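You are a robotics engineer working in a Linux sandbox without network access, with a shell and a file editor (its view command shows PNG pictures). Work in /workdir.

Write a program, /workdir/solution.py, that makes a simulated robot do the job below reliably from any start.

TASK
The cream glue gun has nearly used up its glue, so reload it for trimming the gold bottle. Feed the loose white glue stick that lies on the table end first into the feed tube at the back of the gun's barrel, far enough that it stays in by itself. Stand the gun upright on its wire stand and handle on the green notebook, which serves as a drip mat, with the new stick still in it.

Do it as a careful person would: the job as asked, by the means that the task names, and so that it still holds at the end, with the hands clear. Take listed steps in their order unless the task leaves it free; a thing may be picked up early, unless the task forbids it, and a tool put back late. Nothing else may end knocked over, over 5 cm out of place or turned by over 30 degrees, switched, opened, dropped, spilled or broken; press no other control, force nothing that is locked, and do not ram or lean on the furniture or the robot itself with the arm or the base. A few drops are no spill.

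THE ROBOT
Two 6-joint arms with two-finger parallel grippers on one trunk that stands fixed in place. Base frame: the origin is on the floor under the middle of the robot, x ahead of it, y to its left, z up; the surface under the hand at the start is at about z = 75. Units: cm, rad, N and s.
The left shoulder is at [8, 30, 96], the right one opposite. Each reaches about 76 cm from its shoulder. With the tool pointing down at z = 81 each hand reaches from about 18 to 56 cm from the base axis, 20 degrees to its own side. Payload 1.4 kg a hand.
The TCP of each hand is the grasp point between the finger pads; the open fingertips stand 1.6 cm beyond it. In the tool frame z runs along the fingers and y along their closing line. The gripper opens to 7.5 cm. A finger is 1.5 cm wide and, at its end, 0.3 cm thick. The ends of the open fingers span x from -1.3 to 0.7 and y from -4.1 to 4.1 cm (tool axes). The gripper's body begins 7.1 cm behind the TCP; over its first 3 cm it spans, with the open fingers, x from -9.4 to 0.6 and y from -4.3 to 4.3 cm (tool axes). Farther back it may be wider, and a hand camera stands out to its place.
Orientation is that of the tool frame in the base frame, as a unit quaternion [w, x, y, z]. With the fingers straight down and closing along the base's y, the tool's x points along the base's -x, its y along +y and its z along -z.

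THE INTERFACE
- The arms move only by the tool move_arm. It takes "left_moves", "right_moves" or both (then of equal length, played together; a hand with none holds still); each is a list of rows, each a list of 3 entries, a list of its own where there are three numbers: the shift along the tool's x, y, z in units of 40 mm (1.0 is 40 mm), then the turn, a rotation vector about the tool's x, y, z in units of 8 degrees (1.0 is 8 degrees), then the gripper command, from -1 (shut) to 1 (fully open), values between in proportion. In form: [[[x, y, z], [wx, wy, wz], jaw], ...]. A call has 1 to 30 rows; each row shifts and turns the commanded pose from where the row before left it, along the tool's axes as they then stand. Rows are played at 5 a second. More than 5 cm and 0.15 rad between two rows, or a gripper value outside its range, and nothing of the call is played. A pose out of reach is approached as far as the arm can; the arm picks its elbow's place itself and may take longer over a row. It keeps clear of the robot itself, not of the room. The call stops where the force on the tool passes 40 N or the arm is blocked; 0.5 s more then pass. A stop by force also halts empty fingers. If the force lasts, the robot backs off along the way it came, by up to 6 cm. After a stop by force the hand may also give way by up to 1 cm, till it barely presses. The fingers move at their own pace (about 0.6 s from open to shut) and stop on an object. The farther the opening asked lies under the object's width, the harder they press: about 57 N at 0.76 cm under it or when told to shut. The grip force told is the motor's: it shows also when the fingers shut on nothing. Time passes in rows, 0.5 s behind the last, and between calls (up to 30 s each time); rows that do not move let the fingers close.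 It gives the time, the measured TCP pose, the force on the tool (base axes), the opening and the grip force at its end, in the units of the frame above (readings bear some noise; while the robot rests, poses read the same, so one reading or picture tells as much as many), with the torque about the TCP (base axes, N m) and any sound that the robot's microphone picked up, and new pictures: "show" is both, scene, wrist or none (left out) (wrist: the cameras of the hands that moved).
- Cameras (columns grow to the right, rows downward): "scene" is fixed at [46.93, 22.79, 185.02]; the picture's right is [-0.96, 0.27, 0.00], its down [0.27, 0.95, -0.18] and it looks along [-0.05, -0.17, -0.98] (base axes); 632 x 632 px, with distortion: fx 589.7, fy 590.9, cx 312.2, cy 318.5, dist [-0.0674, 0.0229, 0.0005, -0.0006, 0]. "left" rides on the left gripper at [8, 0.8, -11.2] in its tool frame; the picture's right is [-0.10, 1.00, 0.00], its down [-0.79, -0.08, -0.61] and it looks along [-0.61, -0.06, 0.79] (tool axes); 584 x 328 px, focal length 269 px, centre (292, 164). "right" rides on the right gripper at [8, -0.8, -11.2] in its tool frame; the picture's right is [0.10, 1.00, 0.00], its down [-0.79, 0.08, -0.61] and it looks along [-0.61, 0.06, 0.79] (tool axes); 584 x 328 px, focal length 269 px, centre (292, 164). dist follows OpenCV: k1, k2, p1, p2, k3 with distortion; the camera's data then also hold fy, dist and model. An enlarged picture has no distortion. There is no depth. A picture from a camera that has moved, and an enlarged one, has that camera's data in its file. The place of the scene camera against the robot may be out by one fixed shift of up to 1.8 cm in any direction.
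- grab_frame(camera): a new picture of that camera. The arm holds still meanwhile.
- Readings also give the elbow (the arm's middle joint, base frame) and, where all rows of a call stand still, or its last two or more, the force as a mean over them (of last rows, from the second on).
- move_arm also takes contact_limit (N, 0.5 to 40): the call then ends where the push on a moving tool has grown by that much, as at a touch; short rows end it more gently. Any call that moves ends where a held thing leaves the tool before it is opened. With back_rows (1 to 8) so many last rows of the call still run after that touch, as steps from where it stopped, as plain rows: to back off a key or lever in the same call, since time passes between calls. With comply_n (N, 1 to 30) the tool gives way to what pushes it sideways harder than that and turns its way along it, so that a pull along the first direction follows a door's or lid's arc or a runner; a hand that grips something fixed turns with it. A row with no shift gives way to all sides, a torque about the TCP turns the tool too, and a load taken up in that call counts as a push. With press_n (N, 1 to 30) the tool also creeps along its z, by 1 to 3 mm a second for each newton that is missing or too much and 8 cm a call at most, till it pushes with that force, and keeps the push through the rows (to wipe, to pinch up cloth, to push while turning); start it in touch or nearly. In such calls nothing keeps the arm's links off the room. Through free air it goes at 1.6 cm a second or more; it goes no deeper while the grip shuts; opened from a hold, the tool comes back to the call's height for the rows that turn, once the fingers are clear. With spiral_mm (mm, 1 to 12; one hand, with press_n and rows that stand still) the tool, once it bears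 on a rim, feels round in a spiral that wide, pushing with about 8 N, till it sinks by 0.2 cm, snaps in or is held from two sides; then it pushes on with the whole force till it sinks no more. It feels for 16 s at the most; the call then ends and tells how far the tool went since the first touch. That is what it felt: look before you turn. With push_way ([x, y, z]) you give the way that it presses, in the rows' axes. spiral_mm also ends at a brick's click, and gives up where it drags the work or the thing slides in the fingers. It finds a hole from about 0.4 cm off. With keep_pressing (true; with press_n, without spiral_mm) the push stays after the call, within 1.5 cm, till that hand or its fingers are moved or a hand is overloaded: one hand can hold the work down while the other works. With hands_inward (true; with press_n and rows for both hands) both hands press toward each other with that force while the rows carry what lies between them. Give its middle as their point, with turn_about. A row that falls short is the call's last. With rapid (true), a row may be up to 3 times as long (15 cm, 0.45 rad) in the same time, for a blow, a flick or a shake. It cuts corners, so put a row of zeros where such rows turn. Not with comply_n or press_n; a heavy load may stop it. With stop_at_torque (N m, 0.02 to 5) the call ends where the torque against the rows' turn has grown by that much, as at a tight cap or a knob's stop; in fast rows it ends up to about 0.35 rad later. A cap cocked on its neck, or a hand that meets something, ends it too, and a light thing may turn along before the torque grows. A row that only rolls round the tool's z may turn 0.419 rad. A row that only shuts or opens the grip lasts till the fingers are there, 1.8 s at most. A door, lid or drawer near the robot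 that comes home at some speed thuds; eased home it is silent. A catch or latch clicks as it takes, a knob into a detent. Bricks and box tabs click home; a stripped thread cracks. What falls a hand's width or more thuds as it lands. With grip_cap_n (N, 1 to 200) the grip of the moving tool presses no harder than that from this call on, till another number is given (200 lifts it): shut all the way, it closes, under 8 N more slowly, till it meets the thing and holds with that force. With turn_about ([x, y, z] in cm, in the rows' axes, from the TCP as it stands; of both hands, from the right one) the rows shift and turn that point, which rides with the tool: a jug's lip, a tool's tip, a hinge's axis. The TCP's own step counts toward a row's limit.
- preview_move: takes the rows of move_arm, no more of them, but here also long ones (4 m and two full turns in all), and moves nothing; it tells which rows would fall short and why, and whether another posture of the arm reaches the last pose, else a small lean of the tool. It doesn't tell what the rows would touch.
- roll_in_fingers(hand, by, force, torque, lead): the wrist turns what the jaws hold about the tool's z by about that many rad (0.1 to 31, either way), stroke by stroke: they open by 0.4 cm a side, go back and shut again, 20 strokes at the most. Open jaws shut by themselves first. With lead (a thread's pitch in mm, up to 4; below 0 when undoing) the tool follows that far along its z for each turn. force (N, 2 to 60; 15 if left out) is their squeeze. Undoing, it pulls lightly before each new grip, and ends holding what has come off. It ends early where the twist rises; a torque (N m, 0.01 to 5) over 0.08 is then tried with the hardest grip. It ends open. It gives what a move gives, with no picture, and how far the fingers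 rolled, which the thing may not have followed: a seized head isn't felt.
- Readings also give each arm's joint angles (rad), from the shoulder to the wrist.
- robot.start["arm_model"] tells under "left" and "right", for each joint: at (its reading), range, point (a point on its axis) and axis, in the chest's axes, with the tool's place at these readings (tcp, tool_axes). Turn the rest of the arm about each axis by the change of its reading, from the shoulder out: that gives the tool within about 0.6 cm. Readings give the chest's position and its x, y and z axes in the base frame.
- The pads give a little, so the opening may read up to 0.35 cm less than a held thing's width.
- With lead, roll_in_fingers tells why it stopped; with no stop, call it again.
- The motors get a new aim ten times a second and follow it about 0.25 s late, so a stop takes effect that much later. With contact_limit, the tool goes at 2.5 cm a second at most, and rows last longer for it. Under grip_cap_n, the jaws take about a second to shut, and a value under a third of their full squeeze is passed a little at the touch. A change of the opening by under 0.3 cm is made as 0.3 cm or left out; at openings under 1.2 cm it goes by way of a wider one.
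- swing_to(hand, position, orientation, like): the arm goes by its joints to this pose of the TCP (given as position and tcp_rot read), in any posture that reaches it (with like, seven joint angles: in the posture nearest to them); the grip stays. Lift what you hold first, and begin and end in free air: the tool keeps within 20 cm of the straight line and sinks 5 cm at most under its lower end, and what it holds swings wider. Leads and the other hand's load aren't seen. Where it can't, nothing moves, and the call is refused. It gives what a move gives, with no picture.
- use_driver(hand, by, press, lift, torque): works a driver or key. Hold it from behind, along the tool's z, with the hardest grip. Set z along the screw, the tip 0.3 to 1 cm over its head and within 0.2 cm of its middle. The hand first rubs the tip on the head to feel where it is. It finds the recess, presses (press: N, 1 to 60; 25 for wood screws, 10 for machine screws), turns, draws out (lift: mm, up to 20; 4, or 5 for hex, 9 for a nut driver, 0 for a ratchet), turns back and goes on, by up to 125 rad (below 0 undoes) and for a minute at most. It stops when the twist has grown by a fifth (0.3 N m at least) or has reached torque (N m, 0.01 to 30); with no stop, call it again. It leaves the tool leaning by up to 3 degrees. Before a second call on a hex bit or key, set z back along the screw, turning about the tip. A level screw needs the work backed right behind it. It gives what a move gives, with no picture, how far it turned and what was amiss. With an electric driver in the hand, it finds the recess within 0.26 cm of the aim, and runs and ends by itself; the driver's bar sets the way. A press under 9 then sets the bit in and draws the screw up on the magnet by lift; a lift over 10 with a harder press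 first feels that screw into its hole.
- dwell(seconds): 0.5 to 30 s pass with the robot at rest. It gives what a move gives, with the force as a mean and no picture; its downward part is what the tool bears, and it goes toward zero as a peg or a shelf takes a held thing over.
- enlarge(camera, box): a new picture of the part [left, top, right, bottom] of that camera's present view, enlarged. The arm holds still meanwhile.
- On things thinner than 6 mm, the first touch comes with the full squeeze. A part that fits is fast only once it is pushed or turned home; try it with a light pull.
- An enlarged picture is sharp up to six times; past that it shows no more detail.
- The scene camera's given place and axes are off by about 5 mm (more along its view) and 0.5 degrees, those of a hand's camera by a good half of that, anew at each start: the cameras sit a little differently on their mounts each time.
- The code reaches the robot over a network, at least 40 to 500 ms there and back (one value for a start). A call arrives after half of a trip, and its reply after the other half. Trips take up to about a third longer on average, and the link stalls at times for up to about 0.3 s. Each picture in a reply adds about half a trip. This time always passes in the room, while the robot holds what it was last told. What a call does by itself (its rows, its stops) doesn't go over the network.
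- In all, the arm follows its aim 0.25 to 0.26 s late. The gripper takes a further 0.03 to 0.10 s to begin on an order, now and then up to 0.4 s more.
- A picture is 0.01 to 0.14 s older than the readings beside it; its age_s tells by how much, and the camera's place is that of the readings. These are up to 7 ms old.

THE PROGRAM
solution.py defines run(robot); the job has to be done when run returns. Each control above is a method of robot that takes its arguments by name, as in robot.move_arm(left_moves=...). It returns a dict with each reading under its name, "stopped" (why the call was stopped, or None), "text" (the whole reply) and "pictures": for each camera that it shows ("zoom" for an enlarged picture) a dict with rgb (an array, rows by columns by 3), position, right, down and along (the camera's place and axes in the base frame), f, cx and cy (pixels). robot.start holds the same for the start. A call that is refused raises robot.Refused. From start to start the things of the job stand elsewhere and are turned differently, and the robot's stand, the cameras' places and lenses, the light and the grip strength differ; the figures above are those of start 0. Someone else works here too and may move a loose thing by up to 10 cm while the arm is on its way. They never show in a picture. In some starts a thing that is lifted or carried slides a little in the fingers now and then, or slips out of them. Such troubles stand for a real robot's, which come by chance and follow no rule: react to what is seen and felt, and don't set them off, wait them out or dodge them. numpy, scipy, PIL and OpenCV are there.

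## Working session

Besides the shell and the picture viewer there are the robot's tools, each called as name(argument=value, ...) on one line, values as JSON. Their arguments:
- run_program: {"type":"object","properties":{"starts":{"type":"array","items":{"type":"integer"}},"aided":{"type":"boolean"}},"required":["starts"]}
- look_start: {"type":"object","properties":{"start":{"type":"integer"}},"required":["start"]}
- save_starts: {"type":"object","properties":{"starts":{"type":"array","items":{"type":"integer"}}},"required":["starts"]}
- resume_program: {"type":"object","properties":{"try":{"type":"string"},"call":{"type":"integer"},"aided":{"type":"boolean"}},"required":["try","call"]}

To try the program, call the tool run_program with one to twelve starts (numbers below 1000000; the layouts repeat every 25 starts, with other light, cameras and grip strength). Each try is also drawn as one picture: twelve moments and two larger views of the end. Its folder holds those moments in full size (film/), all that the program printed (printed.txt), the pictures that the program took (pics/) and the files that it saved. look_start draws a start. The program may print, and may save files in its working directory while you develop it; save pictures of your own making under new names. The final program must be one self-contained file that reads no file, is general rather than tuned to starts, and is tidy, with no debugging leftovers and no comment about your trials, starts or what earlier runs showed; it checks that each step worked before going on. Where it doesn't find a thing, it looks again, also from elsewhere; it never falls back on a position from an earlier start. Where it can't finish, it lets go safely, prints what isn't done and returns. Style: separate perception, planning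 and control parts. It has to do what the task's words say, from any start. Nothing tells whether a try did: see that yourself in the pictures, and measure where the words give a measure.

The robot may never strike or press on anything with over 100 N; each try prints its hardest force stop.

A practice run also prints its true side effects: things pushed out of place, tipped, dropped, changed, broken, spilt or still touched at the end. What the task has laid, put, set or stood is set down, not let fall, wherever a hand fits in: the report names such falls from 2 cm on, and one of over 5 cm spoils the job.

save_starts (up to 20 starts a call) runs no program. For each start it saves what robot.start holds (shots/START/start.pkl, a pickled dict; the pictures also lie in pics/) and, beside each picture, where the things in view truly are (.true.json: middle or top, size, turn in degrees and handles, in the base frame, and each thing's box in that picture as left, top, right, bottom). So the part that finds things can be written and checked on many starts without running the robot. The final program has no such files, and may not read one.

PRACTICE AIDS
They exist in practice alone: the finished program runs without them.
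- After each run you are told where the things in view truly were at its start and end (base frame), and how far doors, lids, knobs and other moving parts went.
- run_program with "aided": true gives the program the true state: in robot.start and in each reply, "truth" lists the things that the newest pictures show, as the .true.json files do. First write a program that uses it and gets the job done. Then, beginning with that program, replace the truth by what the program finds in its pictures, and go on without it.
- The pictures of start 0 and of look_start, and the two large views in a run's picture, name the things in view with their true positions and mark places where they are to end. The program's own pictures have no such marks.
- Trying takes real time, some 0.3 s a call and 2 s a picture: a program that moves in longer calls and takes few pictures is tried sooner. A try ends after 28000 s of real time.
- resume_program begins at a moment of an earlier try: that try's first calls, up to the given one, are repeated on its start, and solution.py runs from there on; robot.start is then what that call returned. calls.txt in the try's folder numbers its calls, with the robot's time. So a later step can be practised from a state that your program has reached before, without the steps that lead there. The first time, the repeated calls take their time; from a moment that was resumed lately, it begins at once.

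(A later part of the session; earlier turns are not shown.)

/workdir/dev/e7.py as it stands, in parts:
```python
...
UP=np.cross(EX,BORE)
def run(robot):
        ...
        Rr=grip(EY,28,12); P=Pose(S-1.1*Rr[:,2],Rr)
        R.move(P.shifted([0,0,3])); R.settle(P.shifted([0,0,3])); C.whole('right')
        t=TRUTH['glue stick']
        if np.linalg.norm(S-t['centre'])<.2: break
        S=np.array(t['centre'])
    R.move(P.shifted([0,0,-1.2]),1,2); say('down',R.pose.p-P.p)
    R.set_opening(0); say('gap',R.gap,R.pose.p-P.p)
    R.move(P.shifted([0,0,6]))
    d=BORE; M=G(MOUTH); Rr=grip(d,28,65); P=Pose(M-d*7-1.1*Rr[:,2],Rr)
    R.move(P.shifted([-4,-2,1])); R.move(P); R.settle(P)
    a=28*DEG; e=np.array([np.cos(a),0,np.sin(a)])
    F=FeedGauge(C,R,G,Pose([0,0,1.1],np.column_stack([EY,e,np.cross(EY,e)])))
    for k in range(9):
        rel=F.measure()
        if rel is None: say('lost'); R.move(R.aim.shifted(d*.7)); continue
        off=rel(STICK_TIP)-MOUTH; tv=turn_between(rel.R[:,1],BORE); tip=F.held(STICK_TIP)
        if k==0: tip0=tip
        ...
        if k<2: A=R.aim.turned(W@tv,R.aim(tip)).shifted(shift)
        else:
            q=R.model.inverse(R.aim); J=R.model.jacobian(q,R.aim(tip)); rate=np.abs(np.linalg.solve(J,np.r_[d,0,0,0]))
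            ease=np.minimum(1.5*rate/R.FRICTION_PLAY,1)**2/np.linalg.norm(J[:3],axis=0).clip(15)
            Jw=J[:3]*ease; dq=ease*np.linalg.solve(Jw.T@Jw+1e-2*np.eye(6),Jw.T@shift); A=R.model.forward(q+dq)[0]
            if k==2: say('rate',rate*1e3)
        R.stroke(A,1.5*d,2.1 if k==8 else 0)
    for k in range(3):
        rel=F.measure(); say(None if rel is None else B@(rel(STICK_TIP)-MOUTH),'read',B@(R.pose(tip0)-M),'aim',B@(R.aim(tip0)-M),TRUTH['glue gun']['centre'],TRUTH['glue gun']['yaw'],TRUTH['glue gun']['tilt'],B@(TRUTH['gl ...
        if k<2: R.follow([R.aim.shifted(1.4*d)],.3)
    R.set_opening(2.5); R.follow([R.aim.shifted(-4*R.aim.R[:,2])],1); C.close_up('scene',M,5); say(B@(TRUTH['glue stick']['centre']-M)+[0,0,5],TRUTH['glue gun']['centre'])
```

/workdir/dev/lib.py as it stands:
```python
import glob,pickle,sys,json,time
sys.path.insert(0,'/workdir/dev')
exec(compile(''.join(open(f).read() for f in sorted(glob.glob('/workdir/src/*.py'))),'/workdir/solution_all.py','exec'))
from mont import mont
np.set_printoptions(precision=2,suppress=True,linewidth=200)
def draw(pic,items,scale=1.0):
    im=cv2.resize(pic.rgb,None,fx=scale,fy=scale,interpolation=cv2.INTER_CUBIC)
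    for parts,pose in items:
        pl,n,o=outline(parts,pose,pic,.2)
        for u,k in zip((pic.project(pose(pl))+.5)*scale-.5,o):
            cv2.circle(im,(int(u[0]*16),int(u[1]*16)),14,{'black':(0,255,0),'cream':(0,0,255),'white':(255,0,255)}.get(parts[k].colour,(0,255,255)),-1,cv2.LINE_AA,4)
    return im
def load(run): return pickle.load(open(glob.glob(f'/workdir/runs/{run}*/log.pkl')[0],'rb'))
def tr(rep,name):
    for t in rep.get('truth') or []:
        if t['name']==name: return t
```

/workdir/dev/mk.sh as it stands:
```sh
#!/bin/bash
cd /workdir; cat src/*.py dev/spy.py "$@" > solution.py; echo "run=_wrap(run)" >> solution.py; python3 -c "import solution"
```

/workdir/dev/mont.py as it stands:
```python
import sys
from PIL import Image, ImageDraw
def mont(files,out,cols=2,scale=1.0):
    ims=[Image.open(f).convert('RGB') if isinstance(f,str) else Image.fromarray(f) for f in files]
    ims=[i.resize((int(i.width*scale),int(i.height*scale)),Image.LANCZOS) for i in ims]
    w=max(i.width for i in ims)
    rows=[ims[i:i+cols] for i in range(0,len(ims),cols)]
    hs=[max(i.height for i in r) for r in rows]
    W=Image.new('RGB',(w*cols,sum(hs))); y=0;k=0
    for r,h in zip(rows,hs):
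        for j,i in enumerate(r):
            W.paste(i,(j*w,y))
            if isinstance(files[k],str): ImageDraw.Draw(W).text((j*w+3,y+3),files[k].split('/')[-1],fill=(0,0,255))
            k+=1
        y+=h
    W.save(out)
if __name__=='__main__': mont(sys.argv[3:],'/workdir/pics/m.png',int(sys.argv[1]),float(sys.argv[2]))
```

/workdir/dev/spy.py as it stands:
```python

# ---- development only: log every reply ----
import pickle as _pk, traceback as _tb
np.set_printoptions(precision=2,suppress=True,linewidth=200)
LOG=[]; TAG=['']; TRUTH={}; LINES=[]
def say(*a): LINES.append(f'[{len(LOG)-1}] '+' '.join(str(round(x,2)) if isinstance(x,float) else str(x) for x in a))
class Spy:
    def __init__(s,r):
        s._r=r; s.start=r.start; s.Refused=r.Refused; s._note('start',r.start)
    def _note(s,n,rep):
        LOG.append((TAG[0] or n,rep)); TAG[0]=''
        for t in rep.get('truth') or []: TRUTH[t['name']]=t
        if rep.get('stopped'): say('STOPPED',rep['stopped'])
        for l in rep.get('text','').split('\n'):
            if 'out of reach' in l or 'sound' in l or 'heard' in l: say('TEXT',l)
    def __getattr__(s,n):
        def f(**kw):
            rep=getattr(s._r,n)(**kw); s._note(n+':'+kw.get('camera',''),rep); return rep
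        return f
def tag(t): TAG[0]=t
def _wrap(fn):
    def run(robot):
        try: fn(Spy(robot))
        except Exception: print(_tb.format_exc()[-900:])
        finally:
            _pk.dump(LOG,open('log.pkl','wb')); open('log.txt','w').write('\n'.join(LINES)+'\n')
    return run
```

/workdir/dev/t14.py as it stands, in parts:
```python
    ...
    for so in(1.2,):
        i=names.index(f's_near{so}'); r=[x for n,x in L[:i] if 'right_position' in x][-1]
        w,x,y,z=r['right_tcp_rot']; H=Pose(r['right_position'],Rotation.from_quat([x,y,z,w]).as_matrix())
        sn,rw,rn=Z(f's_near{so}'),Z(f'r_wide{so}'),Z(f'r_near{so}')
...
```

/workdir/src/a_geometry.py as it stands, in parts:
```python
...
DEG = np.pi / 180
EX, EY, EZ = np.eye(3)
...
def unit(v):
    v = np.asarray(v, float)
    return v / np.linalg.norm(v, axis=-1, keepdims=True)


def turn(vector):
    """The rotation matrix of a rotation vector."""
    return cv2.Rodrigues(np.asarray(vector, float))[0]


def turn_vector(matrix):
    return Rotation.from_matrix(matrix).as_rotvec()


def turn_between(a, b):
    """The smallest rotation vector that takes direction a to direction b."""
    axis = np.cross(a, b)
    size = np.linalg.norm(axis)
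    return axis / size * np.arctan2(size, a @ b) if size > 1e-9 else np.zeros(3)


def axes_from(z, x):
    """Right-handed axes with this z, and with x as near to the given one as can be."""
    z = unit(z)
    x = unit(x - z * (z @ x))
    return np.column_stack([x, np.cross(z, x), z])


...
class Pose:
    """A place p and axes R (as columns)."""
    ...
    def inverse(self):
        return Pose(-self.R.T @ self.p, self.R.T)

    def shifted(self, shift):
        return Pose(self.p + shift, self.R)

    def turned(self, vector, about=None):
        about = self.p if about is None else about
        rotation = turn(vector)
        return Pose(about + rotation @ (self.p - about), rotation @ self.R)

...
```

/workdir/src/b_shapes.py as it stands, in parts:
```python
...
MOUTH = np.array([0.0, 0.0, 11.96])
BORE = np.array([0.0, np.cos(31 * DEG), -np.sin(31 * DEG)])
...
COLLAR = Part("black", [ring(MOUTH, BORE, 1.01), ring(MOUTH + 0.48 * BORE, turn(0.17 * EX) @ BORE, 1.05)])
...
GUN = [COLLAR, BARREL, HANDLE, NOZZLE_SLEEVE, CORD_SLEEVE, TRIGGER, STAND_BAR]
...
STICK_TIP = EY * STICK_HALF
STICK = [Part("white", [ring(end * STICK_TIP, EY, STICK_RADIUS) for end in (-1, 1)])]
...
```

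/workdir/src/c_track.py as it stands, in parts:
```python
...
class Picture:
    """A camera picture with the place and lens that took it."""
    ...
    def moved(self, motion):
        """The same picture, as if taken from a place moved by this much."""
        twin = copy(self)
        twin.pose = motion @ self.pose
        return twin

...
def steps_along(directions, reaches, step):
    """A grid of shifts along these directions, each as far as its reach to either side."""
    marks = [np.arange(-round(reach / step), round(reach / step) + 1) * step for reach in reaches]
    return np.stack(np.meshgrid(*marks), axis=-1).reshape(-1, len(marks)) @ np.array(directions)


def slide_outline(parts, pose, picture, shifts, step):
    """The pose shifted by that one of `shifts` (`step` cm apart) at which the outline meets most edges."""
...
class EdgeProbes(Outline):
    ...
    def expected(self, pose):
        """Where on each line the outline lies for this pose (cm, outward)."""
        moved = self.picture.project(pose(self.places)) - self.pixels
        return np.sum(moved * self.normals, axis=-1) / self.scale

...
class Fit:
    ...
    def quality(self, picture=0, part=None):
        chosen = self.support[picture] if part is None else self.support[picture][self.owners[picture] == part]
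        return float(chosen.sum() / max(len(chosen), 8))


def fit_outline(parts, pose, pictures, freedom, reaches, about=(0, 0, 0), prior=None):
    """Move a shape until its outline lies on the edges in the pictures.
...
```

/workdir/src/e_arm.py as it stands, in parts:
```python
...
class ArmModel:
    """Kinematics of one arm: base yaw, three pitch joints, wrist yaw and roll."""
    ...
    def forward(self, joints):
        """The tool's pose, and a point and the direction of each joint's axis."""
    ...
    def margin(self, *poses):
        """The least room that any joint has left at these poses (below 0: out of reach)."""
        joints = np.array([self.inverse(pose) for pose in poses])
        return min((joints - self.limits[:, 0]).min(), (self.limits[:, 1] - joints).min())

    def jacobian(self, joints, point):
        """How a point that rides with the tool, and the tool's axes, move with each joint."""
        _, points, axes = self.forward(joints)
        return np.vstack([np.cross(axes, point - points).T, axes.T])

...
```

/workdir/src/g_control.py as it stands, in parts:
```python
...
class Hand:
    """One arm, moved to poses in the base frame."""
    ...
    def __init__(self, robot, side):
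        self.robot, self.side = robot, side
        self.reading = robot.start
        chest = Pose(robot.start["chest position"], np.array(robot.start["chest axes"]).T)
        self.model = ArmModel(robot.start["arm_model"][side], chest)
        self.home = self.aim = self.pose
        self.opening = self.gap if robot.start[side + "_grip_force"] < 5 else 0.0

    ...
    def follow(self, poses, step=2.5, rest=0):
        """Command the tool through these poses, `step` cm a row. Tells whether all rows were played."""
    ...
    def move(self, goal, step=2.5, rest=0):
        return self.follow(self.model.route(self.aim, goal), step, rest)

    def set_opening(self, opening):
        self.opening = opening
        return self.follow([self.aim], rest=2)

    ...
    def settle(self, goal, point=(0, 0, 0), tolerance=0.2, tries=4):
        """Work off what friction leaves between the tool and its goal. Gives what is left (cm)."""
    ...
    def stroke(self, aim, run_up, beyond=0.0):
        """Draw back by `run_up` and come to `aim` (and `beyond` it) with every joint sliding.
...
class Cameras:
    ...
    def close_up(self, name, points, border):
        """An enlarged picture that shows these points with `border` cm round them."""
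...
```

```bash
cd /workdir; for s in 2 6 8; do echo == $s; grep -v 'gauge False' runs/008_start$s/log.txt | cut -c1-170; done
```

```text
== 2
[7] down [0.06 0.12 0.6 ]
[8] gap 0.97 [-0.1  0.2  0.4]
[14] gauge True [0.96, 0.0, 0.69, 0.71]
[14] lost
[17] gauge True [0.96, 0.94, 0.66, 0.7]
== 6
[7] down [0.06 0.14 0.68]
[8] gap 0.98 [0.33 0.02 0.59]
[14] gauge True [0.97, 0.56, 0.61, 0.69]
[14] off [ 0.83 -1.31 -1.95] ang [-3.23 -1.85] read [ 1.57 -0.67 -1.77] aim [ 1.72 -0.86 -1.5 ] lead [ 5. 10. -7.  2. 11.  6.]
[17] off [-0.38 -0.07 -0.78] ang [1.95 0.2 ] read [ 0.57  0.36 -0.69] aim [ 0.9   0.46 -0.54] lead [  5.   8.  -4. -13.   9.   7.]
[20] off [-0.01 -0.01 -0.61] ang [-0.03 -0.18] read [ 0.88  0.41 -0.48] aim [ 1.28  0.52 -0.36] lead [  3.  10.  -7. -13.   7.  11.]
[20] rate [18.99 15.91  2.51 13.35 15.73 10.64]
[23] off [ 0.1   0.12 -0.71] ang [-0.05  0.15] read [ 1.    0.56 -0.59] aim [ 1.3   0.53 -0.35] lead [  4.  12.  -4. -13.   6.   9.]
[26] off [-0.04 -0.02 -0.68] ang [-0.1 -0.1] read [ 0.86  0.42 -0.54] aim [ 1.19  0.4  -0.24] lead [  5.  14. -11.  -7.   7.   7.]
[29] off [-0.03 -0.06 -0.58] ang [-0.17 -0.17] read [ 0.87  0.37 -0.43] aim [ 1.22  0.42 -0.17] lead [  6.  12.  -6. -14.  10.   9.]
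[32] off [-0.01 -0.11 -0.59] ang [-0.25  0.  ] read [ 0.9   0.31 -0.43] aim [ 1.26  0.47 -0.19] lead [  6.  10.  -7. -13.   8.   7.]
[35] off [-0.03 -0.02 -0.61] ang [-0.28  0.01] read [ 0.88  0.4  -0.47] aim [ 1.26  0.57 -0.21] lead [  6.  11.  -7. -16.   6.   7.]
[38] off [ 0.08  0.11 -0.67] ang [-0.52  0.01] read [ 0.98  0.53 -0.55] aim [ 1.28  0.58 -0.19] lead [  8.  12.  -7. -11.  12.   9.]
[41] gauge True [0.19, 0.75, 0.59, 0.57]
[41] None read [1.55 0.51 0.48] aim [1.22 0.46 1.97] [62.4, -7.3, 81.5] -90.0 3 [ 0.5  -0.    0.25] [-4.0, -3.9, 1.8]
[44] gauge True [0.14, 0.83, 0.41, 0.57]
[44] None read [2.4  0.78 0.92] aim [1.24 0.46 3.37] [63.0, -6.9, 81.5] -87.0 5 [1.3  0.3  0.77] [-3.5, -4.4, 2.1]
[47] gauge True [0.13, 0.79, 0.41, 0.5]
[47] None read [2.9  1.29 1.79] aim [1.25 0.46 4.77] [63.4, -6.1, 81.5] -86.0 6 [1.7  0.68 1.59] [-4.7, -5.2, 3.6]
[50] [-0.1   0.2   1.76] [62.6, -6.1, 81.4]
== 8
[7] down [-0.12  0.08  0.68]
[8] gap 1.0 [-0.46  0.08  0.48]
[14] gauge True [0.92, 0.62, 0.81, 0.73]
[14] off [ 0.68 -0.45 -2.3 ] ang [0.29 2.04] read [ 0.4  -0.14 -2.02] aim [ 0.54 -0.16 -1.7 ] lead [ 5. 11. -8.  1.  4. 11.]
[17] off [-0.38 -0.19 -0.85] ang [ 0.26 -0.3 ] read [-0.61  0.07 -0.6 ] aim [-0.13  0.29 -0.39] lead [  5.  13. -10. -15.   6.   6.]
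[20] off [ 0.17  0.24 -0.64] ang [0.05 0.36] read [-0.07  0.51 -0.36] aim [ 0.25  0.48 -0.15] lead [  2.  14. -10.  -7.   0.   5.]
[20] rate [20.94 16.81  0.88 16.68 17.1  12.1 ]
[23] off [ 0.1   0.08 -0.62] ang [0.43 0.1 ] read [-0.15  0.36 -0.36] aim [ 0.09  0.23 -0.11] lead [ 2. 14. -9. -5.  1.  4.]
[26] off [-0.06 -0.04 -0.66] ang [ 0.74 -0.24] read [-0.3   0.24 -0.39] aim [-0.01  0.15 -0.08] lead [  4.  16. -12.  -3.   4.   7.]
[29] off [-0.16 -0.02 -0.54] ang [ 0.64 -0.43] read [-0.4   0.26 -0.28] aim [ 0.05  0.18 -0.03] lead [  4.  17.  -9. -14.   7.   7.]
[32] off [ 0.08  0.1  -0.62] ang [0.36 0.29] read [-0.16  0.38 -0.36] aim [ 0.21  0.2  -0.09] lead [  2.  17. -10. -11.   4.   2.]
[35] off [ 0.12  0.13 -0.68] ang [0.37 0.23] read [-0.11  0.39 -0.41] aim [ 0.13  0.09 -0.07] lead [  3.  17. -11.  -0.   6.   7.]
[38] off [-0.12 -0.17 -0.51] ang [ 0.75 -0.23] read [-0.38  0.09 -0.26] aim [ 0.   -0.04  0.01] lead [  4.  17. -12.  -6.   7.   6.]
[41] [ 0.49  0.06 -0.03] read [0.6  0.42 0.46] aim [0.12 0.13 2.02] [57.3, -7.2, 81.4] -87.0 0 [0.6  0.12 0.07] [-2.6, -3.7, 2.9]
[44] [ 0.27 -1.03 -0.07] read [0.63 0.49 2.24] aim [0.12 0.13 3.42] [57.6, -5.0, 81.4] -88.0 0 [0.6  0.17 1.9 ] [-3.6, -2.3, 1.3]
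[47] [-0.37 -1.79  0.75] read [0.06 0.18 3.92] aim [0.12 0.13 4.82] [57.6, -4.0, 81.4] -89.0 0 [ 0.2  -0.11  3.58] [-6.3, -5.6, 1.9]
[48] TEXT heard: thud
[50] [ 10.9  -12.04   7.02] [57.6, -4.0, 81.4]
```

```bash
cd /workdir/dev; cat > t15.py <<'EOF'
from lib import *
L=load('008_start6'); ims=[]
for i in (38,41,44,47): ims.append(L[i][1]['pictures']['zoom']['rgb'][:,150:530])
for i in (37,40,43,50): ims.append(L[i][1]['pictures']['zoom']['rgb'][150:480,130:510])
mont(ims,'/workdir/pics/m.png',4,1)
EOF
python3 t15.py
```

```text
(no output)
```

View /workdir/pics/m.png

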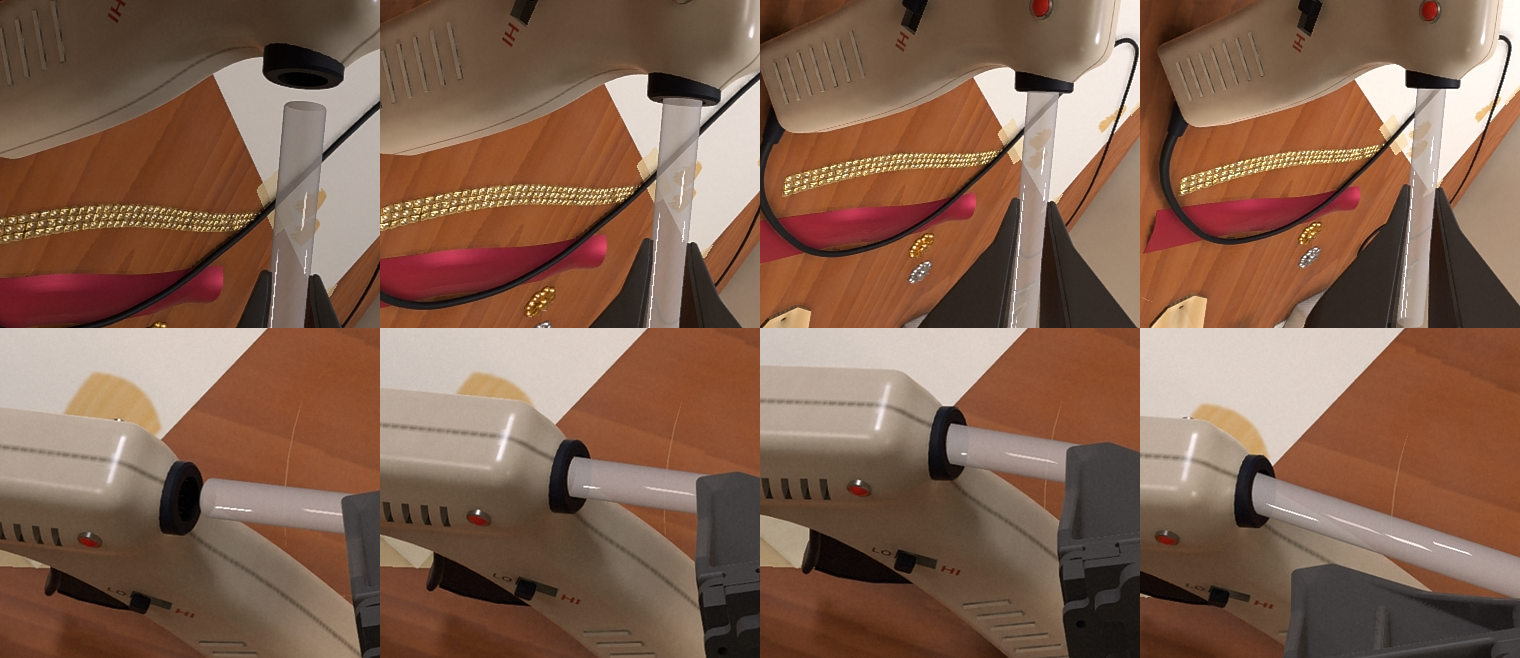

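```bash
cd /workdir
sed -n '38,41p' runs/008_start6/calls.txt | cut -c1-300; cd dev; cat > t16.py <<'EOF'
from lib import *
import re
T=[];Q=[]
for s in(6,8):
    L=load(f'008_start{s}'); st=L[0][1]
    chest=Pose(st["chest position"],np.array(st["chest axes"]).T); M=ArmModel(st['arm_model']['right'],chest)
    for l in open(f'../runs/008_start{s}/log.txt'):
        if 'lead' in l:
            i=int(l[1:l.index(']')]); lead=np.array([float(x) for x in re.findall(r'-?\d+\.',l.split('lead')[1])])
            r=[x for n,x in L[:i] if 'right_position' in x][-1]
            w,x,y,z=r['right_tcp_rot']; P=Pose(r['right_position'],Rotation.from_quat([x,y,z,w]).as_matrix()); J=M.jacobian(M.inverse(P),P.p)
            T.append(-J.T@np.r_[np.array(r['right_wrist_force'])/100,r['right_wrist_torque']]); Q.append(lead)
T=np.array(T);Q=np.array(Q); print(np.c_[T,Q][::2]); print((T*Q).sum(0)/(Q*Q).sum(0)*1e3)
EOF
python3 t16.py
```

```text
38 38.9 s enlarge
39 43.5 s move_arm
40 43.5 s enlarge
41 43.7 s enlarge
[[ -0.52   0.34  -2.02  -1.16   0.51   0.19   5.    10.    -7.     2.    11.     6.  ]
 [  0.18   0.01  -1.07  -0.64   0.09   0.14   3.    10.    -7.   -13.     7.    11.  ]
 [  0.49   0.17  -0.59  -0.39  -0.02   0.1    5.    14.   -11.    -7.     7.     7.  ]
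 [  0.26   0.26  -0.83  -0.5    0.05   0.1    6.    10.    -7.   -13.     8.     7.  ]
 [  0.17   0.6   -0.33  -0.27   0.08   0.08   8.    12.    -7.   -11.    12.     9.  ]
 [  0.3    0.2   -0.73  -0.43   0.06   0.08   5.    13.   -10.   -15.     6.     6.  ]
 [  0.33   0.47   0.1   -0.01  -0.03   0.02   2.    14.    -9.    -5.     1.     4.  ]
 [  0.06   0.27  -0.82  -0.48   0.12   0.11   4.    17.    -9.   -14.     7.     7.  ]
 [  0.76   0.88   0.52   0.21  -0.14  -0.01   3.    17.   -11.    -0.     6.     7.  ]]
[52.28 27.82 42.91 30.27  9.68 11.12]
```

```bash
cd /workdir/dev; cat > t17.py <<'EOF'
from lib import *
st=load('008_start6')[0][1]
chest=Pose(st["chest position"],np.array(st["chest axes"]).T); ML,MR=[ArmModel(st['arm_model'][s],chest) for s in('left','right')]
print(ML.limits.T)
def grip(d,a,roll):
    d=unit(d); n=unit(np.cross(d,EZ)); dn=np.cross(d,n); dn=dn*np.cos(roll*DEG)+n*np.sin(roll*DEG)
    return axes_from(dn*np.cos(a*DEG)+d*np.sin(a*DEG),d)
for gx in(52,57,62,65):
  for a in(50,58,65):
    out=[]
    for psi in(0,5,10,15,20,25,30):
        G=Pose([gx,-9.63,75]); p=G([0,4.6,9]); G2=G.turned(EZ*psi*DEG,p)
        P=Pose(p,G2.R@axes_from([0,-np.sin(a*DEG),-np.cos(a*DEG)],EY))
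        out.append(ML.margin(P,P.shifted(G2.R@[0,10,2.5])))
    print(gx,a,np.array(out))
  for psi in(0,15,30):
    G2=G.turned(EZ*psi*DEG,p); d=G2.R@BORE; out=[]
    for roll in(35,45,55,65,75,85):
        Rr=grip(d,28,roll); out.append(MR.margin(*[Pose(G2(MOUTH)-d*k-1.1*Rr[:,2],Rr) for k in(8,-1,-4)]))
    print('   right',psi,np.array(out))
EOF
python3 t17.py
```

```text
[[-2.58 -1.54  0.49 -1.54  0.03 -2.06]
 [ 3.02  2.06  3.05  1.54  3.11  2.06]]
52 50 [0.55 0.67 0.76 0.83 0.9  0.95 0.99]
52 58 [0.58 0.63 0.69 0.76 0.84 0.93 0.99]
52 65 [0.46 0.52 0.59 0.67 0.76 0.86 0.89]
   right 0 [0.38 0.5  0.61 0.73 0.72 0.48]
   right 15 [0.66 0.76 0.85 0.93 0.81 0.56]
   right 30 [0.71 0.91 1.06 0.95 0.82 0.68]
57 50 [-0.25  0.1   0.3   0.43  0.53  0.6   0.66]
57 58 [0.19 0.4  0.54 0.65 0.74 0.81 0.87]
57 65 [0.4  0.5  0.57 0.64 0.73 0.82 0.93]
   right 0 [0.43 0.54 0.65 0.76 0.86 0.6 ]
   right 15 [0.7  0.79 0.88 0.96 0.94 0.69]
   right 30 [0.18 0.52 0.72 0.86 0.81 0.68]
62 50 [-0.25 -0.25 -0.25 -0.25 -0.25 -0.1   0.12]
62 58 [-0.25 -0.25 -0.25  0.04  0.25  0.38  0.48]
62 65 [-0.25 -0.25  0.15  0.35  0.48  0.58  0.66]
   right 0 [0.46 0.57 0.68 0.78 0.88 0.74]
   right 15 [0.17 0.56 0.79 0.95 1.04 0.84]
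   right 30 [-0.25 -0.25  0.17  0.42  0.56  0.62]
65 50 [-0.25 -0.25 -0.25 -0.25 -0.25 -0.25 -0.25]
65 58 [-0.25 -0.25 -0.25 -0.25 -0.25 -0.25  0.06]
65 65 [-0.25 -0.25 -0.25 -0.25  0.06  0.26  0.38]
   right 0 [0.21 0.59 0.69 0.8  0.89 0.82]
   right 15 [-0.25  0.2   0.54  0.73  0.86  0.93]
   right 30 [-0.25 -0.25 -0.25 -0.25  0.18  0.29]
```

```bash
cd /workdir && cat > src/d2_feed.py <<'EOF'
def gun_from_hand(picture, expected, reach, prior=None):
    """The gun in a hand camera's picture, whose axes may be some degrees off."""
    pose = slide_outline(GUN, expected, picture, steps_along(picture.pose.R.T[:2], [reach, reach], 0.25), 0.25)
    return fit_outline(GUN, pose, [picture], [2] * 3 + [0.06] * 3, (1, 0.7, 0.5, 0.25), GUN_HOLD, prior or expected)


def gun_from_above(picture, expected, reach, swing=0.0, lean=0.0):
    """The gun in a scene picture, up to `reach` cm aside, `swing` rad turned and `lean` rad tilted."""
    fits = []
    for angle in steps_along([[1.0]], [swing], 8 * DEG)[:, 0]:
        pose = expected.turned(EZ * angle, expected(GUN_HOLD))
        pose = slide_outline(GUN, pose, picture, steps_along([EX, EY], [reach, reach], 0.3), 0.3)
        freedom = [2, 2, 0, lean, lean, 0.2]
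        fits.append(fit_outline(GUN, pose, [picture], freedom, (1, 0.7, 0.5, 0.25), GUN_HOLD))
    return max(fits, key=Fit.quality)


class FeedGauge:
    """Measures the held stick against the feed tube, with the scene camera and the hand's camera.

    Each camera sees the tube's collar and the stick at once, so neither's true place need be known.
    """

    def __init__(self, cameras, hand, gun, held):
        self.cameras, self.hand = cameras, hand
        self.gun = gun                  # as the scene camera has it
        self.held = held                # the stick in the tool's axes
        self.skew = Pose([0, 0, 0])     # takes the hand's readings to the scene camera's frame
        self.locked = False

    @property
    def tube(self):
        """The gun, in the frame of the hand's readings."""
        return self.skew.inverse() @ self.gun

    def measure(self):
        """Takes new pictures; tells whether they showed both the stick and the collar."""
        scene = self.cameras.close_up("scene", self.gun(MOUTH), 5)
        landmarks = self.tube([MOUTH + BORE, MOUTH - 5 * BORE, [0, -8, 1]])
        wrist = self.cameras.close_up(self.hand.side, landmarks, 1.5 if self.locked else 3)
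        self.locked = (self.locked and self._fit(scene, wrist, False)) or self._fit(scene, wrist, True)
        return self.locked

    def _fit(self, scene, wrist, search):
        gun = gun_from_above(scene, self.gun, 3.0 if search else 1.2).pose
        collar = fit_outline([COLLAR], gun, [scene], [0.3, 0.3, 0, 0, 0, 0], (0.8, 0.4, 0.2))
        seen = gun_from_hand(wrist, self.skew.inverse() @ collar.pose, 3.5 if search else 1.0, collar.pose)
        near_collar = fit_outline([COLLAR], seen.pose, [wrist], [0.1] * 3 + [0] * 3, (0.2, 0.12))
        skew = collar.pose @ near_collar.pose.inverse()
        wrist = wrist.moved(skew)
        if seen.quality() > 0.5:
            self.gun, self.skew = collar.pose, skew

        stick = skew @ self.hand.pose @ self.held
        if search:
            stick = slide_outline(STICK, stick, wrist, steps_along(stick.R.T, [0.7, 1.5, 0.8], 0.1), 0.1)
            stick = fit_outline(STICK, stick, [wrist], [0.3, 0.3, 0.3, 0.07, 0, 0.03], (0.3, 0.2)).pose
        sight = unit(stick(STICK_TIP) - wrist.pose.p)
        stick = slide_outline(STICK, stick, scene, steps_along([sight], [1.2 if search else 0.3], 0.06), 0.06)
        tip_shows = (collar.pose.inverse()(stick(STICK_TIP)) - MOUTH) @ BORE < -0.4
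        freedom = [0.3, 0.3 * tip_shows, 0.3, 0.07, 0, 0.07]
        fit = fit_outline(STICK, stick, [scene, wrist], freedom, (0.25, 0.2, 0.15), STICK_TIP)
        say('gauge',search,[round(q,2) for q in(seen.quality(),collar.quality(), near_collar.quality(),fit.quality(0), fit.quality(1))])
        if min(collar.quality(), near_collar.quality()) < 0.5 or min(fit.quality(0), fit.quality(1)) < 0.35:
            return False
        self.held = (skew @ self.hand.pose).inverse() @ fit.pose
        return True


EOF
python3 - <<'EOF'
s=open('src/b_shapes.py').read()
s=s.replace("FEET = ","GUN_HOLD = np.array([0.0, 4.6, 9.0])      # on the barrel, clear of trigger, switch and stand\nFEET = ")
open('src/b_shapes.py','w').write(s)
s=open('dev/spy.py').read()
s=s.replace("def tag(t)","""_play0=Hand._play
def _play(self,aims):
    ok=_play0(self,aims); LOG[-1][1]['_aim']=(self.side,self.aim.p,self.aim.R); return ok
Hand._play=_play
def tag(t)""")
open('dev/spy.py','w').write(s)
s=open('dev/e7.py').read()
s=s[:s.index('    d=BORE; M=G(MOUTH)')]+'''    a=65*DEG; psi={52:0,57:0,62:13}[round(gx)]*DEG; H=Pose(GUN_HOLD,turn(EZ*psi)@axes_from([0,-np.sin(a),-np.cos(a)],EY))
    L.move(L.home.shifted([0,0,5])); GL=G
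    for k in(13,7):
        Q=(GL@H).shifted([0,k,k*.25]); L.move(Q); L.settle(Q); tag(f'l_pre{k}'); pic=C.close_up('left',G([[0,2,13],[0,9,0],[0,14,3]]),3)
        f=gun_from_hand(pic,GL,3.5,G); GL=f.pose; say('left sees',f.quality(),GL(GUN_HOLD)-G(GUN_HOLD),turn_vector(GL.R)/DEG)
    L.move(GL@H,1.5); L.settle(GL@H); L.set_opening(4.2); L.set_opening(0)
    tag('s_held'); pic=C.close_up('scene',ends,3); f=gun_from_above(pic,G.turned(EZ*psi,G(GUN_HOLD)),3,8*DEG,.05); GS=f.pose
    def gt():
        t=TRUTH['glue gun']; return t['centre'],t['yaw']+90,t['tilt']
    say('gap',L.gap,f.quality(),GS([0,2.33,6.4]),turn_vector(GS.R)/DEG,gt())
    d=GS.R@BORE; M=GS(MOUTH); Rr=grip(d,28,65); P=Pose(M-d*6-1.1*Rr[:,2],Rr); side=np.cross(Rr[:,1],d)
    R.move(P.shifted(side*7-d)); R.move(P.shifted(side*4)); R.settle(P.shifted(side*4))
    a=28*DEG; e=np.array([np.cos(a),0,np.sin(a)])
    F=FeedGauge(C,R,GS,Pose([0,0,1.1],np.column_stack([EY,e,np.cross(EY,e)])))
    B=np.array([EX,UP,BORE])
    def off(): return B@((F.tube.inverse()@R.pose@F.held)(STICK_TIP)-MOUTH)
    def goal(depth):
        S=R.pose@F.held; d=F.tube.R@BORE
        return R.pose.turned(turn_between(S.R[:,1],d),S(STICK_TIP)).shifted(F.tube(MOUTH)+depth*d-S(STICK_TIP))
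    def tdepth(): return round(9-np.linalg.norm(np.array(TRUTH['glue stick']['centre'])-TRUTH['glue gun feed tube']['top']),2)
    say(F.measure(),off())
    R.move(goal(-2).shifted(side*3)); R.move(goal(-2)); R.stroke(goal(-1.2),1.5*d)
    for depth in(-.9,-.7):
        ok=F.measure(); g=goal(depth); say(ok,off(),g.angle(R.pose)/DEG)
        R.stroke(g@R.pose.inverse()@R.aim,1.5*d)
    ok=F.measure(); say(ok,off(),goal(0).angle(R.pose)/DEG,tdepth()); tip=F.held(STICK_TIP); d=F.tube.R@BORE
    for k in range(10):
        o=off(); shift=F.tube.R@B.T@(([0,0,.08]-o)*([.6,.6,1] if k==0 else .5))
        q=R.model.inverse(R.aim); J=R.model.jacobian(q,R.aim(tip)); rate=np.abs(np.linalg.solve(J,np.r_[d,0,0,0]))
        ease=np.minimum(1.5*rate/R.FRICTION_PLAY,1)**2/np.linalg.norm(J[:3],axis=0).clip(15)
        Jw=J[:3]*ease; dq=ease*np.linalg.solve(Jw.T@Jw+1e-2*np.eye(6),Jw.T@(shift-d*(shift@d))); A=R.model.forward(q+dq)[0].shifted(d*(shift@d))
        R.stroke(A,1.5*d); o=off(); say('try',o)
        if np.hypot(*o[:2])<.07 and o[2]>-.03: break
    say(F.measure(),off(),tdepth())
    K=np.array([80,80,80,10,10,10.])*100
    R0,RA,L0,LA=R.pose,R.aim,L.pose,L.aim; IR=np.zeros(6); IL=np.zeros(6)
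    for f in(2,4,6,8,10,12,15,18,21,24):
        q=L.model.inverse(LA); L.follow([L.model.forward(q-L.model.jacobian(q,LA.p)[:3].T@(d*[1,1,0])*f*.7/K)[0]],.5,2)
        s=(R.pose(tip)-R0(tip))@d; A=RA.shifted(d*s); q=R.model.inverse(A)
        R.follow([R.model.forward(q+R.model.jacobian(q,A(tip))[:3].T@d*f/K)[0]],.3,3)
        tag(f'push{f}'); C.close_up('scene',M,5)
        say(f,off(),turn_vector(R.pose.R@R0.R.T)/DEG,'L',L.pose.p-L0.p,'F',B@F.tube.R.T@R.reading['right_wrist_force'],gt(),tdepth())
        if tdepth()>3.6: break
    A=RA.shifted(d*((R.pose(tip)-R0(tip))@d)); R.follow([A],.5); L.follow([LA],.5)
    R.set_opening(2.5); R.follow([R.aim.shifted(-4*R.aim.R[:,2])],1); R.move(R.aim.shifted([-8,-12,3])); tag('s_in'); C.close_up('scene',M,5); say(gt(),tdepth())
'''
open('dev/e8.py','w').write(s)
EOF
dev/mk.sh dev/e8.py
```

```text
(no output)
```

run_program(starts=[6,8], aided=true)

```text
start 6: the program ran to its end; ended at 79 s after 65 calls; force stops 0; side effects: glue gun is still touched; picture: runs/009_start6/film.png
truly, at the start (base frame, cm): glue stick middle [55.0, -27.0, 75.5], turned 0.0 degrees; glue gun feed tube top [62.0, -6.2, 84.9], turned 0.0 degrees; glue gun middle [62.0, -7.3, 81.4], turned -90.0 degrees; notebook middle [60.3, 31.1, 75.6], turned 91.0 degrees; heat switch middle [60.3, -9.5, 82.0], slid to 0.0 (shut 0.0, open 0.6); glue gun trigger middle [62.0, -8.4, 79.4], slid to -0.0 (shut 0.0, open 1.4); wooden gift tag middle [69.5, -39.0, 75.1], turned -78.0 degrees; red satin ribbon middle [75.0, -26.6, 75.2], its own corners [[63.4, -25.2, 75.0], [63.7, -28.9, 75.0], [86.4, -27.5, 75.7], [86.4, -24.2, 75.1]], 100% lying open; wire stand middle [62.0, -0.8, 76.0], turned to -0.0 degrees (shut 0.0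, open 62.0); box lid middle [72.5, -51.0, 80.2], turned -84.0 degrees; gold rhinestone strip middle [76.4, -20.9, 75.1], its own corners [[65.1, -21.8, 75.1], [65.3, -23.2, 75.1], [87.9, -20.7, 75.1], [87.7, -19.2, 75.1]], 100% lying open; gift box middle [72.5, -51.0, 77.6], turned -84.0 degrees; silver rhinestone strip middle [75.2, 8.0, 75.1], its own corners [[64.6, 11.7, 75.1], [64.2, 10.2, 75.1], [86.1, 5.1, 75.1], [86.5, 6.6, 75.1]], 100% lying open; gold rosette middle [82.5, -31.0, 75.4], turned -80.0 degrees
truly, at the end (base frame, cm): glue stick middle [63.1, -11.1, 87.6], turned 61.0 degrees; glue gun feed tube top [62.2, -6.9, 85.0], turned 9.0 degrees; glue gun middle [61.9, -8.0, 81.6], turned -81.0 degrees; notebook middle [60.3, 31.1, 75.6], turned 91.0 degrees; heat switch middle [60.7, -10.4, 82.3], slid to 0.0 (shut 0.0, open 0.6); glue gun trigger middle [61.9, -9.2, 79.6], slid to -0.0 (shut 0.0, open 1.4); wire stand middle [60.3, -1.7, 76.3], turned to 0.0 degrees (shut 0.0, open 62.0); silver rhinestone strip middle [75.2, 8.0, 75.1], its own corners [[64.6, 11.7, 75.1], [64.2, 10.2, 75.1], [86.1, 5.1, 75.1], [86.5, 6.6, 75.1]], 100% lying open; gold rhinestone strip middle [77.5, -20.9, 75.1], its own corners [[66.2, -21.6, 75.1], [66.4, -23.1, 75.1], [88.9, -21.0, 75.1], [88.8, -19.5, 75.1]], 100% lying open; red satin ribbon middle [75.6, -26.7, 75.2], its own corners [[63.9, -25.4, 75.0], [64.2, -29.1, 75.0], [87.1, -27.5, 75.7], [87.0, -24.2, 75.2]], 100% lying open; wooden gift tag middle [69.5, -39.0, 75.1], turned -78.0 degrees; gold rosette middle [82.5, -31.0, 75.4], turned -80.0 degrees; gold bottle middle [89.8, 17.8, 78.2], turned -90.0 degrees; box lid middle [72.5, -51.0, 80.2], turned -84.0 degrees; gift box middle [72.5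, -51.0, 77.6], turned -84.0 degrees; silver rosette middle [85.0, -35.5, 75.4], turned -60.0 degrees
truly, parts that move: heat switch slides from 0 (shut) to 6 (open) mm: 0 at the start, 0 to 0 on the way, 0 at the end; glue gun trigger slides from 0 (shut) to 14 (open) mm: -0 at the start, -0 to -0 on the way, -0 at the end; wire stand turns from 0 (shut) to 62 (open) degrees: -0 at the start, -0 to 1.3 on the way, 0 at the end; red socket switch turns from -11 (shut) to 11 (open) degrees: 11 at the start, 11 to 11 on the way, 11 at the end

start 8: the program ran to its end; ended at 102 s after 79 calls; force stops 0; side effects: glue gun is still touched; picture: runs/009_start8/film.png
truly, at the start (base frame, cm): glue stick middle [50.0, -27.0, 75.5], turned 0.0 degrees; glue gun feed tube top [57.0, -6.2, 84.9], turned 0.0 degrees; glue gun middle [57.0, -7.3, 81.4], turned -90.0 degrees; notebook middle [56.6, 24.5, 75.6], turned -7.0 degrees; glue gun trigger middle [57.0, -8.4, 79.4], slid to -0.0 (shut 0.0, open 1.4); wooden gift tag middle [64.5, -39.0, 75.1], turned -78.0 degrees; red satin ribbon middle [70.0, -26.6, 75.2], its own corners [[58.4, -25.2, 75.0], [58.7, -28.9, 75.0], [81.4, -27.5, 75.7], [81.4, -24.2, 75.1]], 100% lying open; gold rhinestone strip middle [71.4, -20.9, 75.1], its own corners [[60.1, -21.8, 75.1], [60.3, -23.2, 75.1], [82.9, -20.7, 75.1], [82.7, -19.2, 75.1]], 100% lying open; box lid middle [67.5, -51.0, 80.2], turned -84.0 degrees; wire stand middle [57.0, -0.8, 76.0], turned to -0.0 degrees (shut 0.0, open 62.0); gift box middle [67.5, -51.0, 77.6], turned -84.0 degrees; silver rhinestone strip middle [70.2, 8.0, 75.1], its own corners [[59.6, 11.7, 75.1], [59.2, 10.2, 75.1], [81.1, 5.1, 75.1], [81.5, 6.6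, 75.1]], 100% lying open; gold rosette middle [77.5, -31.0, 75.4], turned -80.0 degrees; silver rosette middle [80.0, -35.5, 75.4], turned -60.0 degrees; glue stick cup middle [66.5, -63.5, 78.0], turned -90.0 degrees
truly, at the end (base frame, cm): glue stick middle [57.1, -10.9, 87.6], turned 26.0 degrees; glue gun middle [57.1, -7.5, 81.4], turned -90.0 degrees; notebook middle [56.6, 24.5, 75.6], turned -7.0 degrees; glue gun trigger middle [57.1, -8.7, 79.4], slid to -0.0 (shut 0.0, open 1.4); wire stand middle [57.1, -1.0, 76.0], turned to 0.0 degrees (shut 0.0, open 62.0); silver rhinestone strip middle [70.2, 8.0, 75.1], its own corners [[59.6, 11.7, 75.1], [59.2, 10.2, 75.1], [81.1, 5.1, 75.1], [81.5, 6.6, 75.1]], 100% lying open; gold rhinestone strip middle [71.4, -20.9, 75.1], its own corners [[60.1, -21.8, 75.1], [60.3, -23.2, 75.1], [82.9, -20.7, 75.1], [82.7, -19.2, 75.1]], 100% lying open; red satin ribbon middle [70.1, -26.6, 75.2], its own corners [[58.4, -25.3, 75.0], [58.7, -29.0, 75.0], [81.6, -27.5, 75.6], [81.5, -24.3, 75.1]], 100% lying open; wooden gift tag middle [64.5, -39.0, 75.1], turned -78.0 degrees; gold rosette middle [77.5, -31.0, 75.4], turned -80.0 degrees; gold bottle middle [84.8, 17.8, 78.2], turned -90.0 degrees; box lid middle [67.5, -51.0, 80.2], turned -84.0 degrees; silver rosette middle [80.0, -35.5, 75.4], turned -60.0 degrees; gift box middle [67.5, -51.0, 77.6], turned -84.0 degrees
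truly, parts that move: glue gun trigger slides from 0 (shut) to 14 (open) mm: -0 at the start, -0 to -0 on the way, -0 at the end; wire stand turns from 0 (shut) to 62 (open) degrees: -0 at the start, -0 to 0.6 on the way, 0 at the end
```

```bash
cd /workdir; for s in 6 8; do echo == $s; cat runs/009_start$s/log.txt | cut -c1-170; done
```

```text
== 6
[7] down [-0.01  0.16  0.67]
[8] gap 0.99 [0.03 0.09 0.53]
[13] left sees 0.47 [ 0.04  0.29 -0.44] [-0.84 -3.05 -0.38]
[17] left sees 0.55 [ 0.38 -0.1  -0.8 ] [ 1.97 -1.3  -1.04]
[22] gap 3.5 0.57 [60.95 -6.75 81.37] [0.79 7.1  9.55] ([62.1, -7.4, 81.6], 10.0, 7)
[27] gauge True [0.55, 0.99, 0.49, 0.59, 0.7]
[27] False [-5.92  0.89 -0.34]
[32] gauge True [0.84, 0.98, 0.92, 0.67, 0.7]
[32] True [ 2.23  0.24 -1.7 ] 2.13
[35] gauge False [0.78, 0.98, 0.94, 0.56, 0.7]
[35] True [-0.06 -1.03 -0.26] 0.57
[38] gauge False [0.78, 0.98, 0.96, 0.61, 0.73]
[38] True [-0.13 -0.24 -0.65] 0.37 -0.62
[39] try [-0.02  0.06  0.02]
[41] gauge False [0.71, 0.77, 0.75, 0.59, 0.65]
[41] True [-0.01  0.02  0.03] -0.04
[44] 2 [-0.05  0.03  0.28] [ 0.14 -0.01  0.14] L [ 0.   -0.09  0.01] F [ 1.21 -1.33 -1.74] ([62.1, -7.4, 81.6], 10.0, 7) 0.22
[47] 4 [-0.13  0.07  0.64] [-0.04  0.14  0.31] L [-0.02 -0.14  0.03] F [ 2.24 -1.46 -3.6 ] ([62.1, -7.5, 81.6], 10.0, 7) 0.41
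[50] 6 [-0.17  0.07  0.99] [-0.13  0.18  0.27] L [-0.04 -0.21  0.02] F [ 1.07 -1.32 -5.34] ([62.1, -7.5, 81.6], 9.0, 7) 0.68
[53] 8 [-0.46  0.13  1.81] [0.02 0.7  0.81] L [-0.05 -0.28  0.05] F [ 1.04 -1.44 -7.43] ([62.0, -7.6, 81.6], 9.0, 7) 1.48
[56] 10 [-0.61  0.14  3.11] [0.01 1.07 1.24] L [-0.19 -0.38  0.06] F [ 3.   -0.74 -7.5 ] ([61.9, -7.6, 81.6], 8.0, 6) 2.8
[59] 12 [-0.97  0.06  4.3 ] [0.63 1.94 1.55] L [-0.44 -0.79  0.1 ] F [  3.05  -1.14 -10.64] ([61.5, -8.0, 81.6], 8.0, 7) 3.98
[65] ([61.9, -8.0, 81.6], 9.0, 6) 3.98
== 8
[7] down [0.17 0.08 0.71]
[8] gap 0.96 [ 0.27 -0.02  0.5 ]
[13] left sees 0.55 [0.05 0.33 0.66] [-1.14 -1.24 -1.86]
[19] left sees 0.56 [0.29 0.49 0.67] [-1.38 -1.15 -1.  ]
[25] gap 3.55 0.36 [56.34 -8.28 81.41] [-0.19  0.94 -0.07] ([57.0, -7.3, 81.4], 0.0, 1)
[33] gauge True [0.79, 0.91, 0.97, 0.95, 0.69]
[33] True [-4.1   0.69 -1.79]
[38] gauge False [0.83, 0.91, 0.96, 0.7, 0.77]
[38] True [-0.01  0.12 -1.57] 0.38
[41] gauge False [0.83, 0.91, 0.97, 0.7, 0.72]
[41] True [-0.07 -0.11 -0.84] 0.31
[44] gauge False [0.84, 0.9, 0.97, 0.7, 0.72]
[44] True [ 0.15  0.27 -0.72] 0.55 -0.71
[45] try [-0.02 -0.09  0.05]
[46] try [-0.06 -0.13  0.  ]
[47] try [ 0.09 -0.04  0.11]
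[48] try [-0.04 -0.09  0.06]
[49] try [-0.03 -0.16  0.01]
[50] try [0.04 0.02 0.08]
[52] gauge False [0.69, 0.69, 0.75, 0.66, 0.65]
[52] True [0.05 0.04 0.06] 0.12
[55] 2 [0.03 0.07 0.24] [ 0.09  0.13 -0.05] L [-0.05 -0.05  0.  ] F [-2.06  1.02 -4.38] ([57.0, -7.3, 81.4], 0.0, 1) 0.17
[58] 4 [-0.02  0.07  0.5 ] [ 0.26  0.21 -0.07] L [-0.09 -0.12  0.02] F [-4.69  0.44 -5.59] ([57.0, -7.3, 81.4], 0.0, 1) 0.39
[61] 6 [-0.1   0.13  0.8 ] [ 0.39  0.42 -0.09] L [-0.11 -0.14  0.02] F [-1.53  0.58 -8.08] ([57.0, -7.3, 81.4], 0.0, 1) 0.61
[64] 8 [-0.12  0.15  1.09] [0.36 0.22 0.1 ] L [-0.13 -0.18  0.06] F [-2.66  1.06 -9.84] ([57.0, -7.3, 81.4], 0.0, 1) 0.75
[67] 10 [-0.18  0.14  1.62] [0.55 0.48 0.29] L [-0.12 -0.19  0.08] F [ -2.58   0.58 -10.84] ([57.0, -7.2, 81.4], 0.0, 1) 1.2
[70] 12 [-0.28  0.21  2.64] [0.86 0.71 0.82] L [-0.15 -0.22  0.09] F [ -1.19   0.12 -10.84] ([57.0, -7.2, 81.4], 0.0, 0) 2.14
[73] 15 [-0.57  0.25  4.19] [1.17 0.82 1.58] L [-0.25 -0.27  0.09] F [  1.5    1.14 -12.44] ([57.0, -7.2, 81.4], 0.0, 0) 3.61
[79] ([57.1, -7.5, 81.4], 0.0, 0) 3.75
```

```bash
cd /workdir
cd dev; cat >> lib.py <<'EOF'
def say(*a): print(*a)
def pose_at(L,i,side):
    r=[x for n,x in L[:i+1] if side+'_position' in x][-1]; w,x,y,z=r[side+'_tcp_rot']
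    return Pose(r[side+'_position'],Rotation.from_quat([x,y,z,w]).as_matrix())
def pic_at(L,i): return Picture(list(L[i][1]['pictures'].values())[0])
def models(st):
    chest=Pose(st["chest position"],np.array(st["chest axes"]).T); return [ArmModel(st['arm_model'][s],chest) for s in('left','right')]
EOF
cat > t18.py <<'EOF'
from lib import *
ims=[]
for s,gx in((6,62),(8,57)):
    L=load(f'009_start{s}'); G=Pose([gx,-9.63,75]); N=[n for n,_ in L]
    for t in('l_pre13','l_pre7'):
        p=pic_at(L,N.index(t)); f=gun_from_hand(p,G,3.5); ims.append(draw(p,[(GUN,f.pose)]))
    p=pic_at(L,N.index('s_held')); GS=gun_from_above(p,G.turned(EZ*(13 if s==6 else 0)*DEG,G(GUN_HOLD)),3,8*DEG,.05).pose
    p=pic_at(L,27 if s==6 else 33); f=gun_from_hand(p,GS,3.5); ims.append(draw(p,[(GUN,f.pose)]))
    ML,MR=models(L[0][1]); T=[];Q=[]
    for i,(n,r) in enumerate(L):
        if r.get('_aim',[0])[0]=='right' and i>N.index('push2')-3:
            P=pose_at(L,i,'right'); q=MR.inverse(P); T.append(-MR.jacobian(q,P.p).T@np.r_[np.array(r['right_wrist_force'])/100,r['right_wrist_torque']]); Q.append(MR.inverse(Pose(*r['_aim'][1:]))-q)
    T=np.array(T);Q=np.array(Q); print(np.c_[T,Q*1e3][1:7:2]); print((T*Q).sum(0)/(Q*Q).sum(0))
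mont(ims,'/workdir/pics/m.png',3,1)
EOF
python3 t18.py
```

```text
[[   2.43    0.44    0.86    0.5    -0.74   -0.01   23.1     7.74   10.76   40.04  -45.88    0.88]
 [   4.3     1.65    1.51    0.76   -1.07    0.03   43.73   25.03   18.21   77.47  -91.72    0.4 ]
 [   5.87    2.64    2.56    1.18   -1.38   -0.08   71.59   38.36   30.05  101.11 -122.81   -3.45]]
[84.99 62.15 88.9  11.87 11.82 21.35]
[[   1.62    1.25   -0.44   -0.27   -0.33    0.08   27.18   16.32    6.09   21.46  -42.21    3.52]
 [   3.65    2.64    0.93    0.38   -1.01    0.05   48.54   31.54   10.4    49.87  -91.3     3.54]
 [   4.57    2.7     1.22    0.63   -1.35    0.06   61.87   30.36   24.08   76.8  -134.21   -2.75]]
[73.42 78.4  71.96 10.12 10.3   6.85]
```

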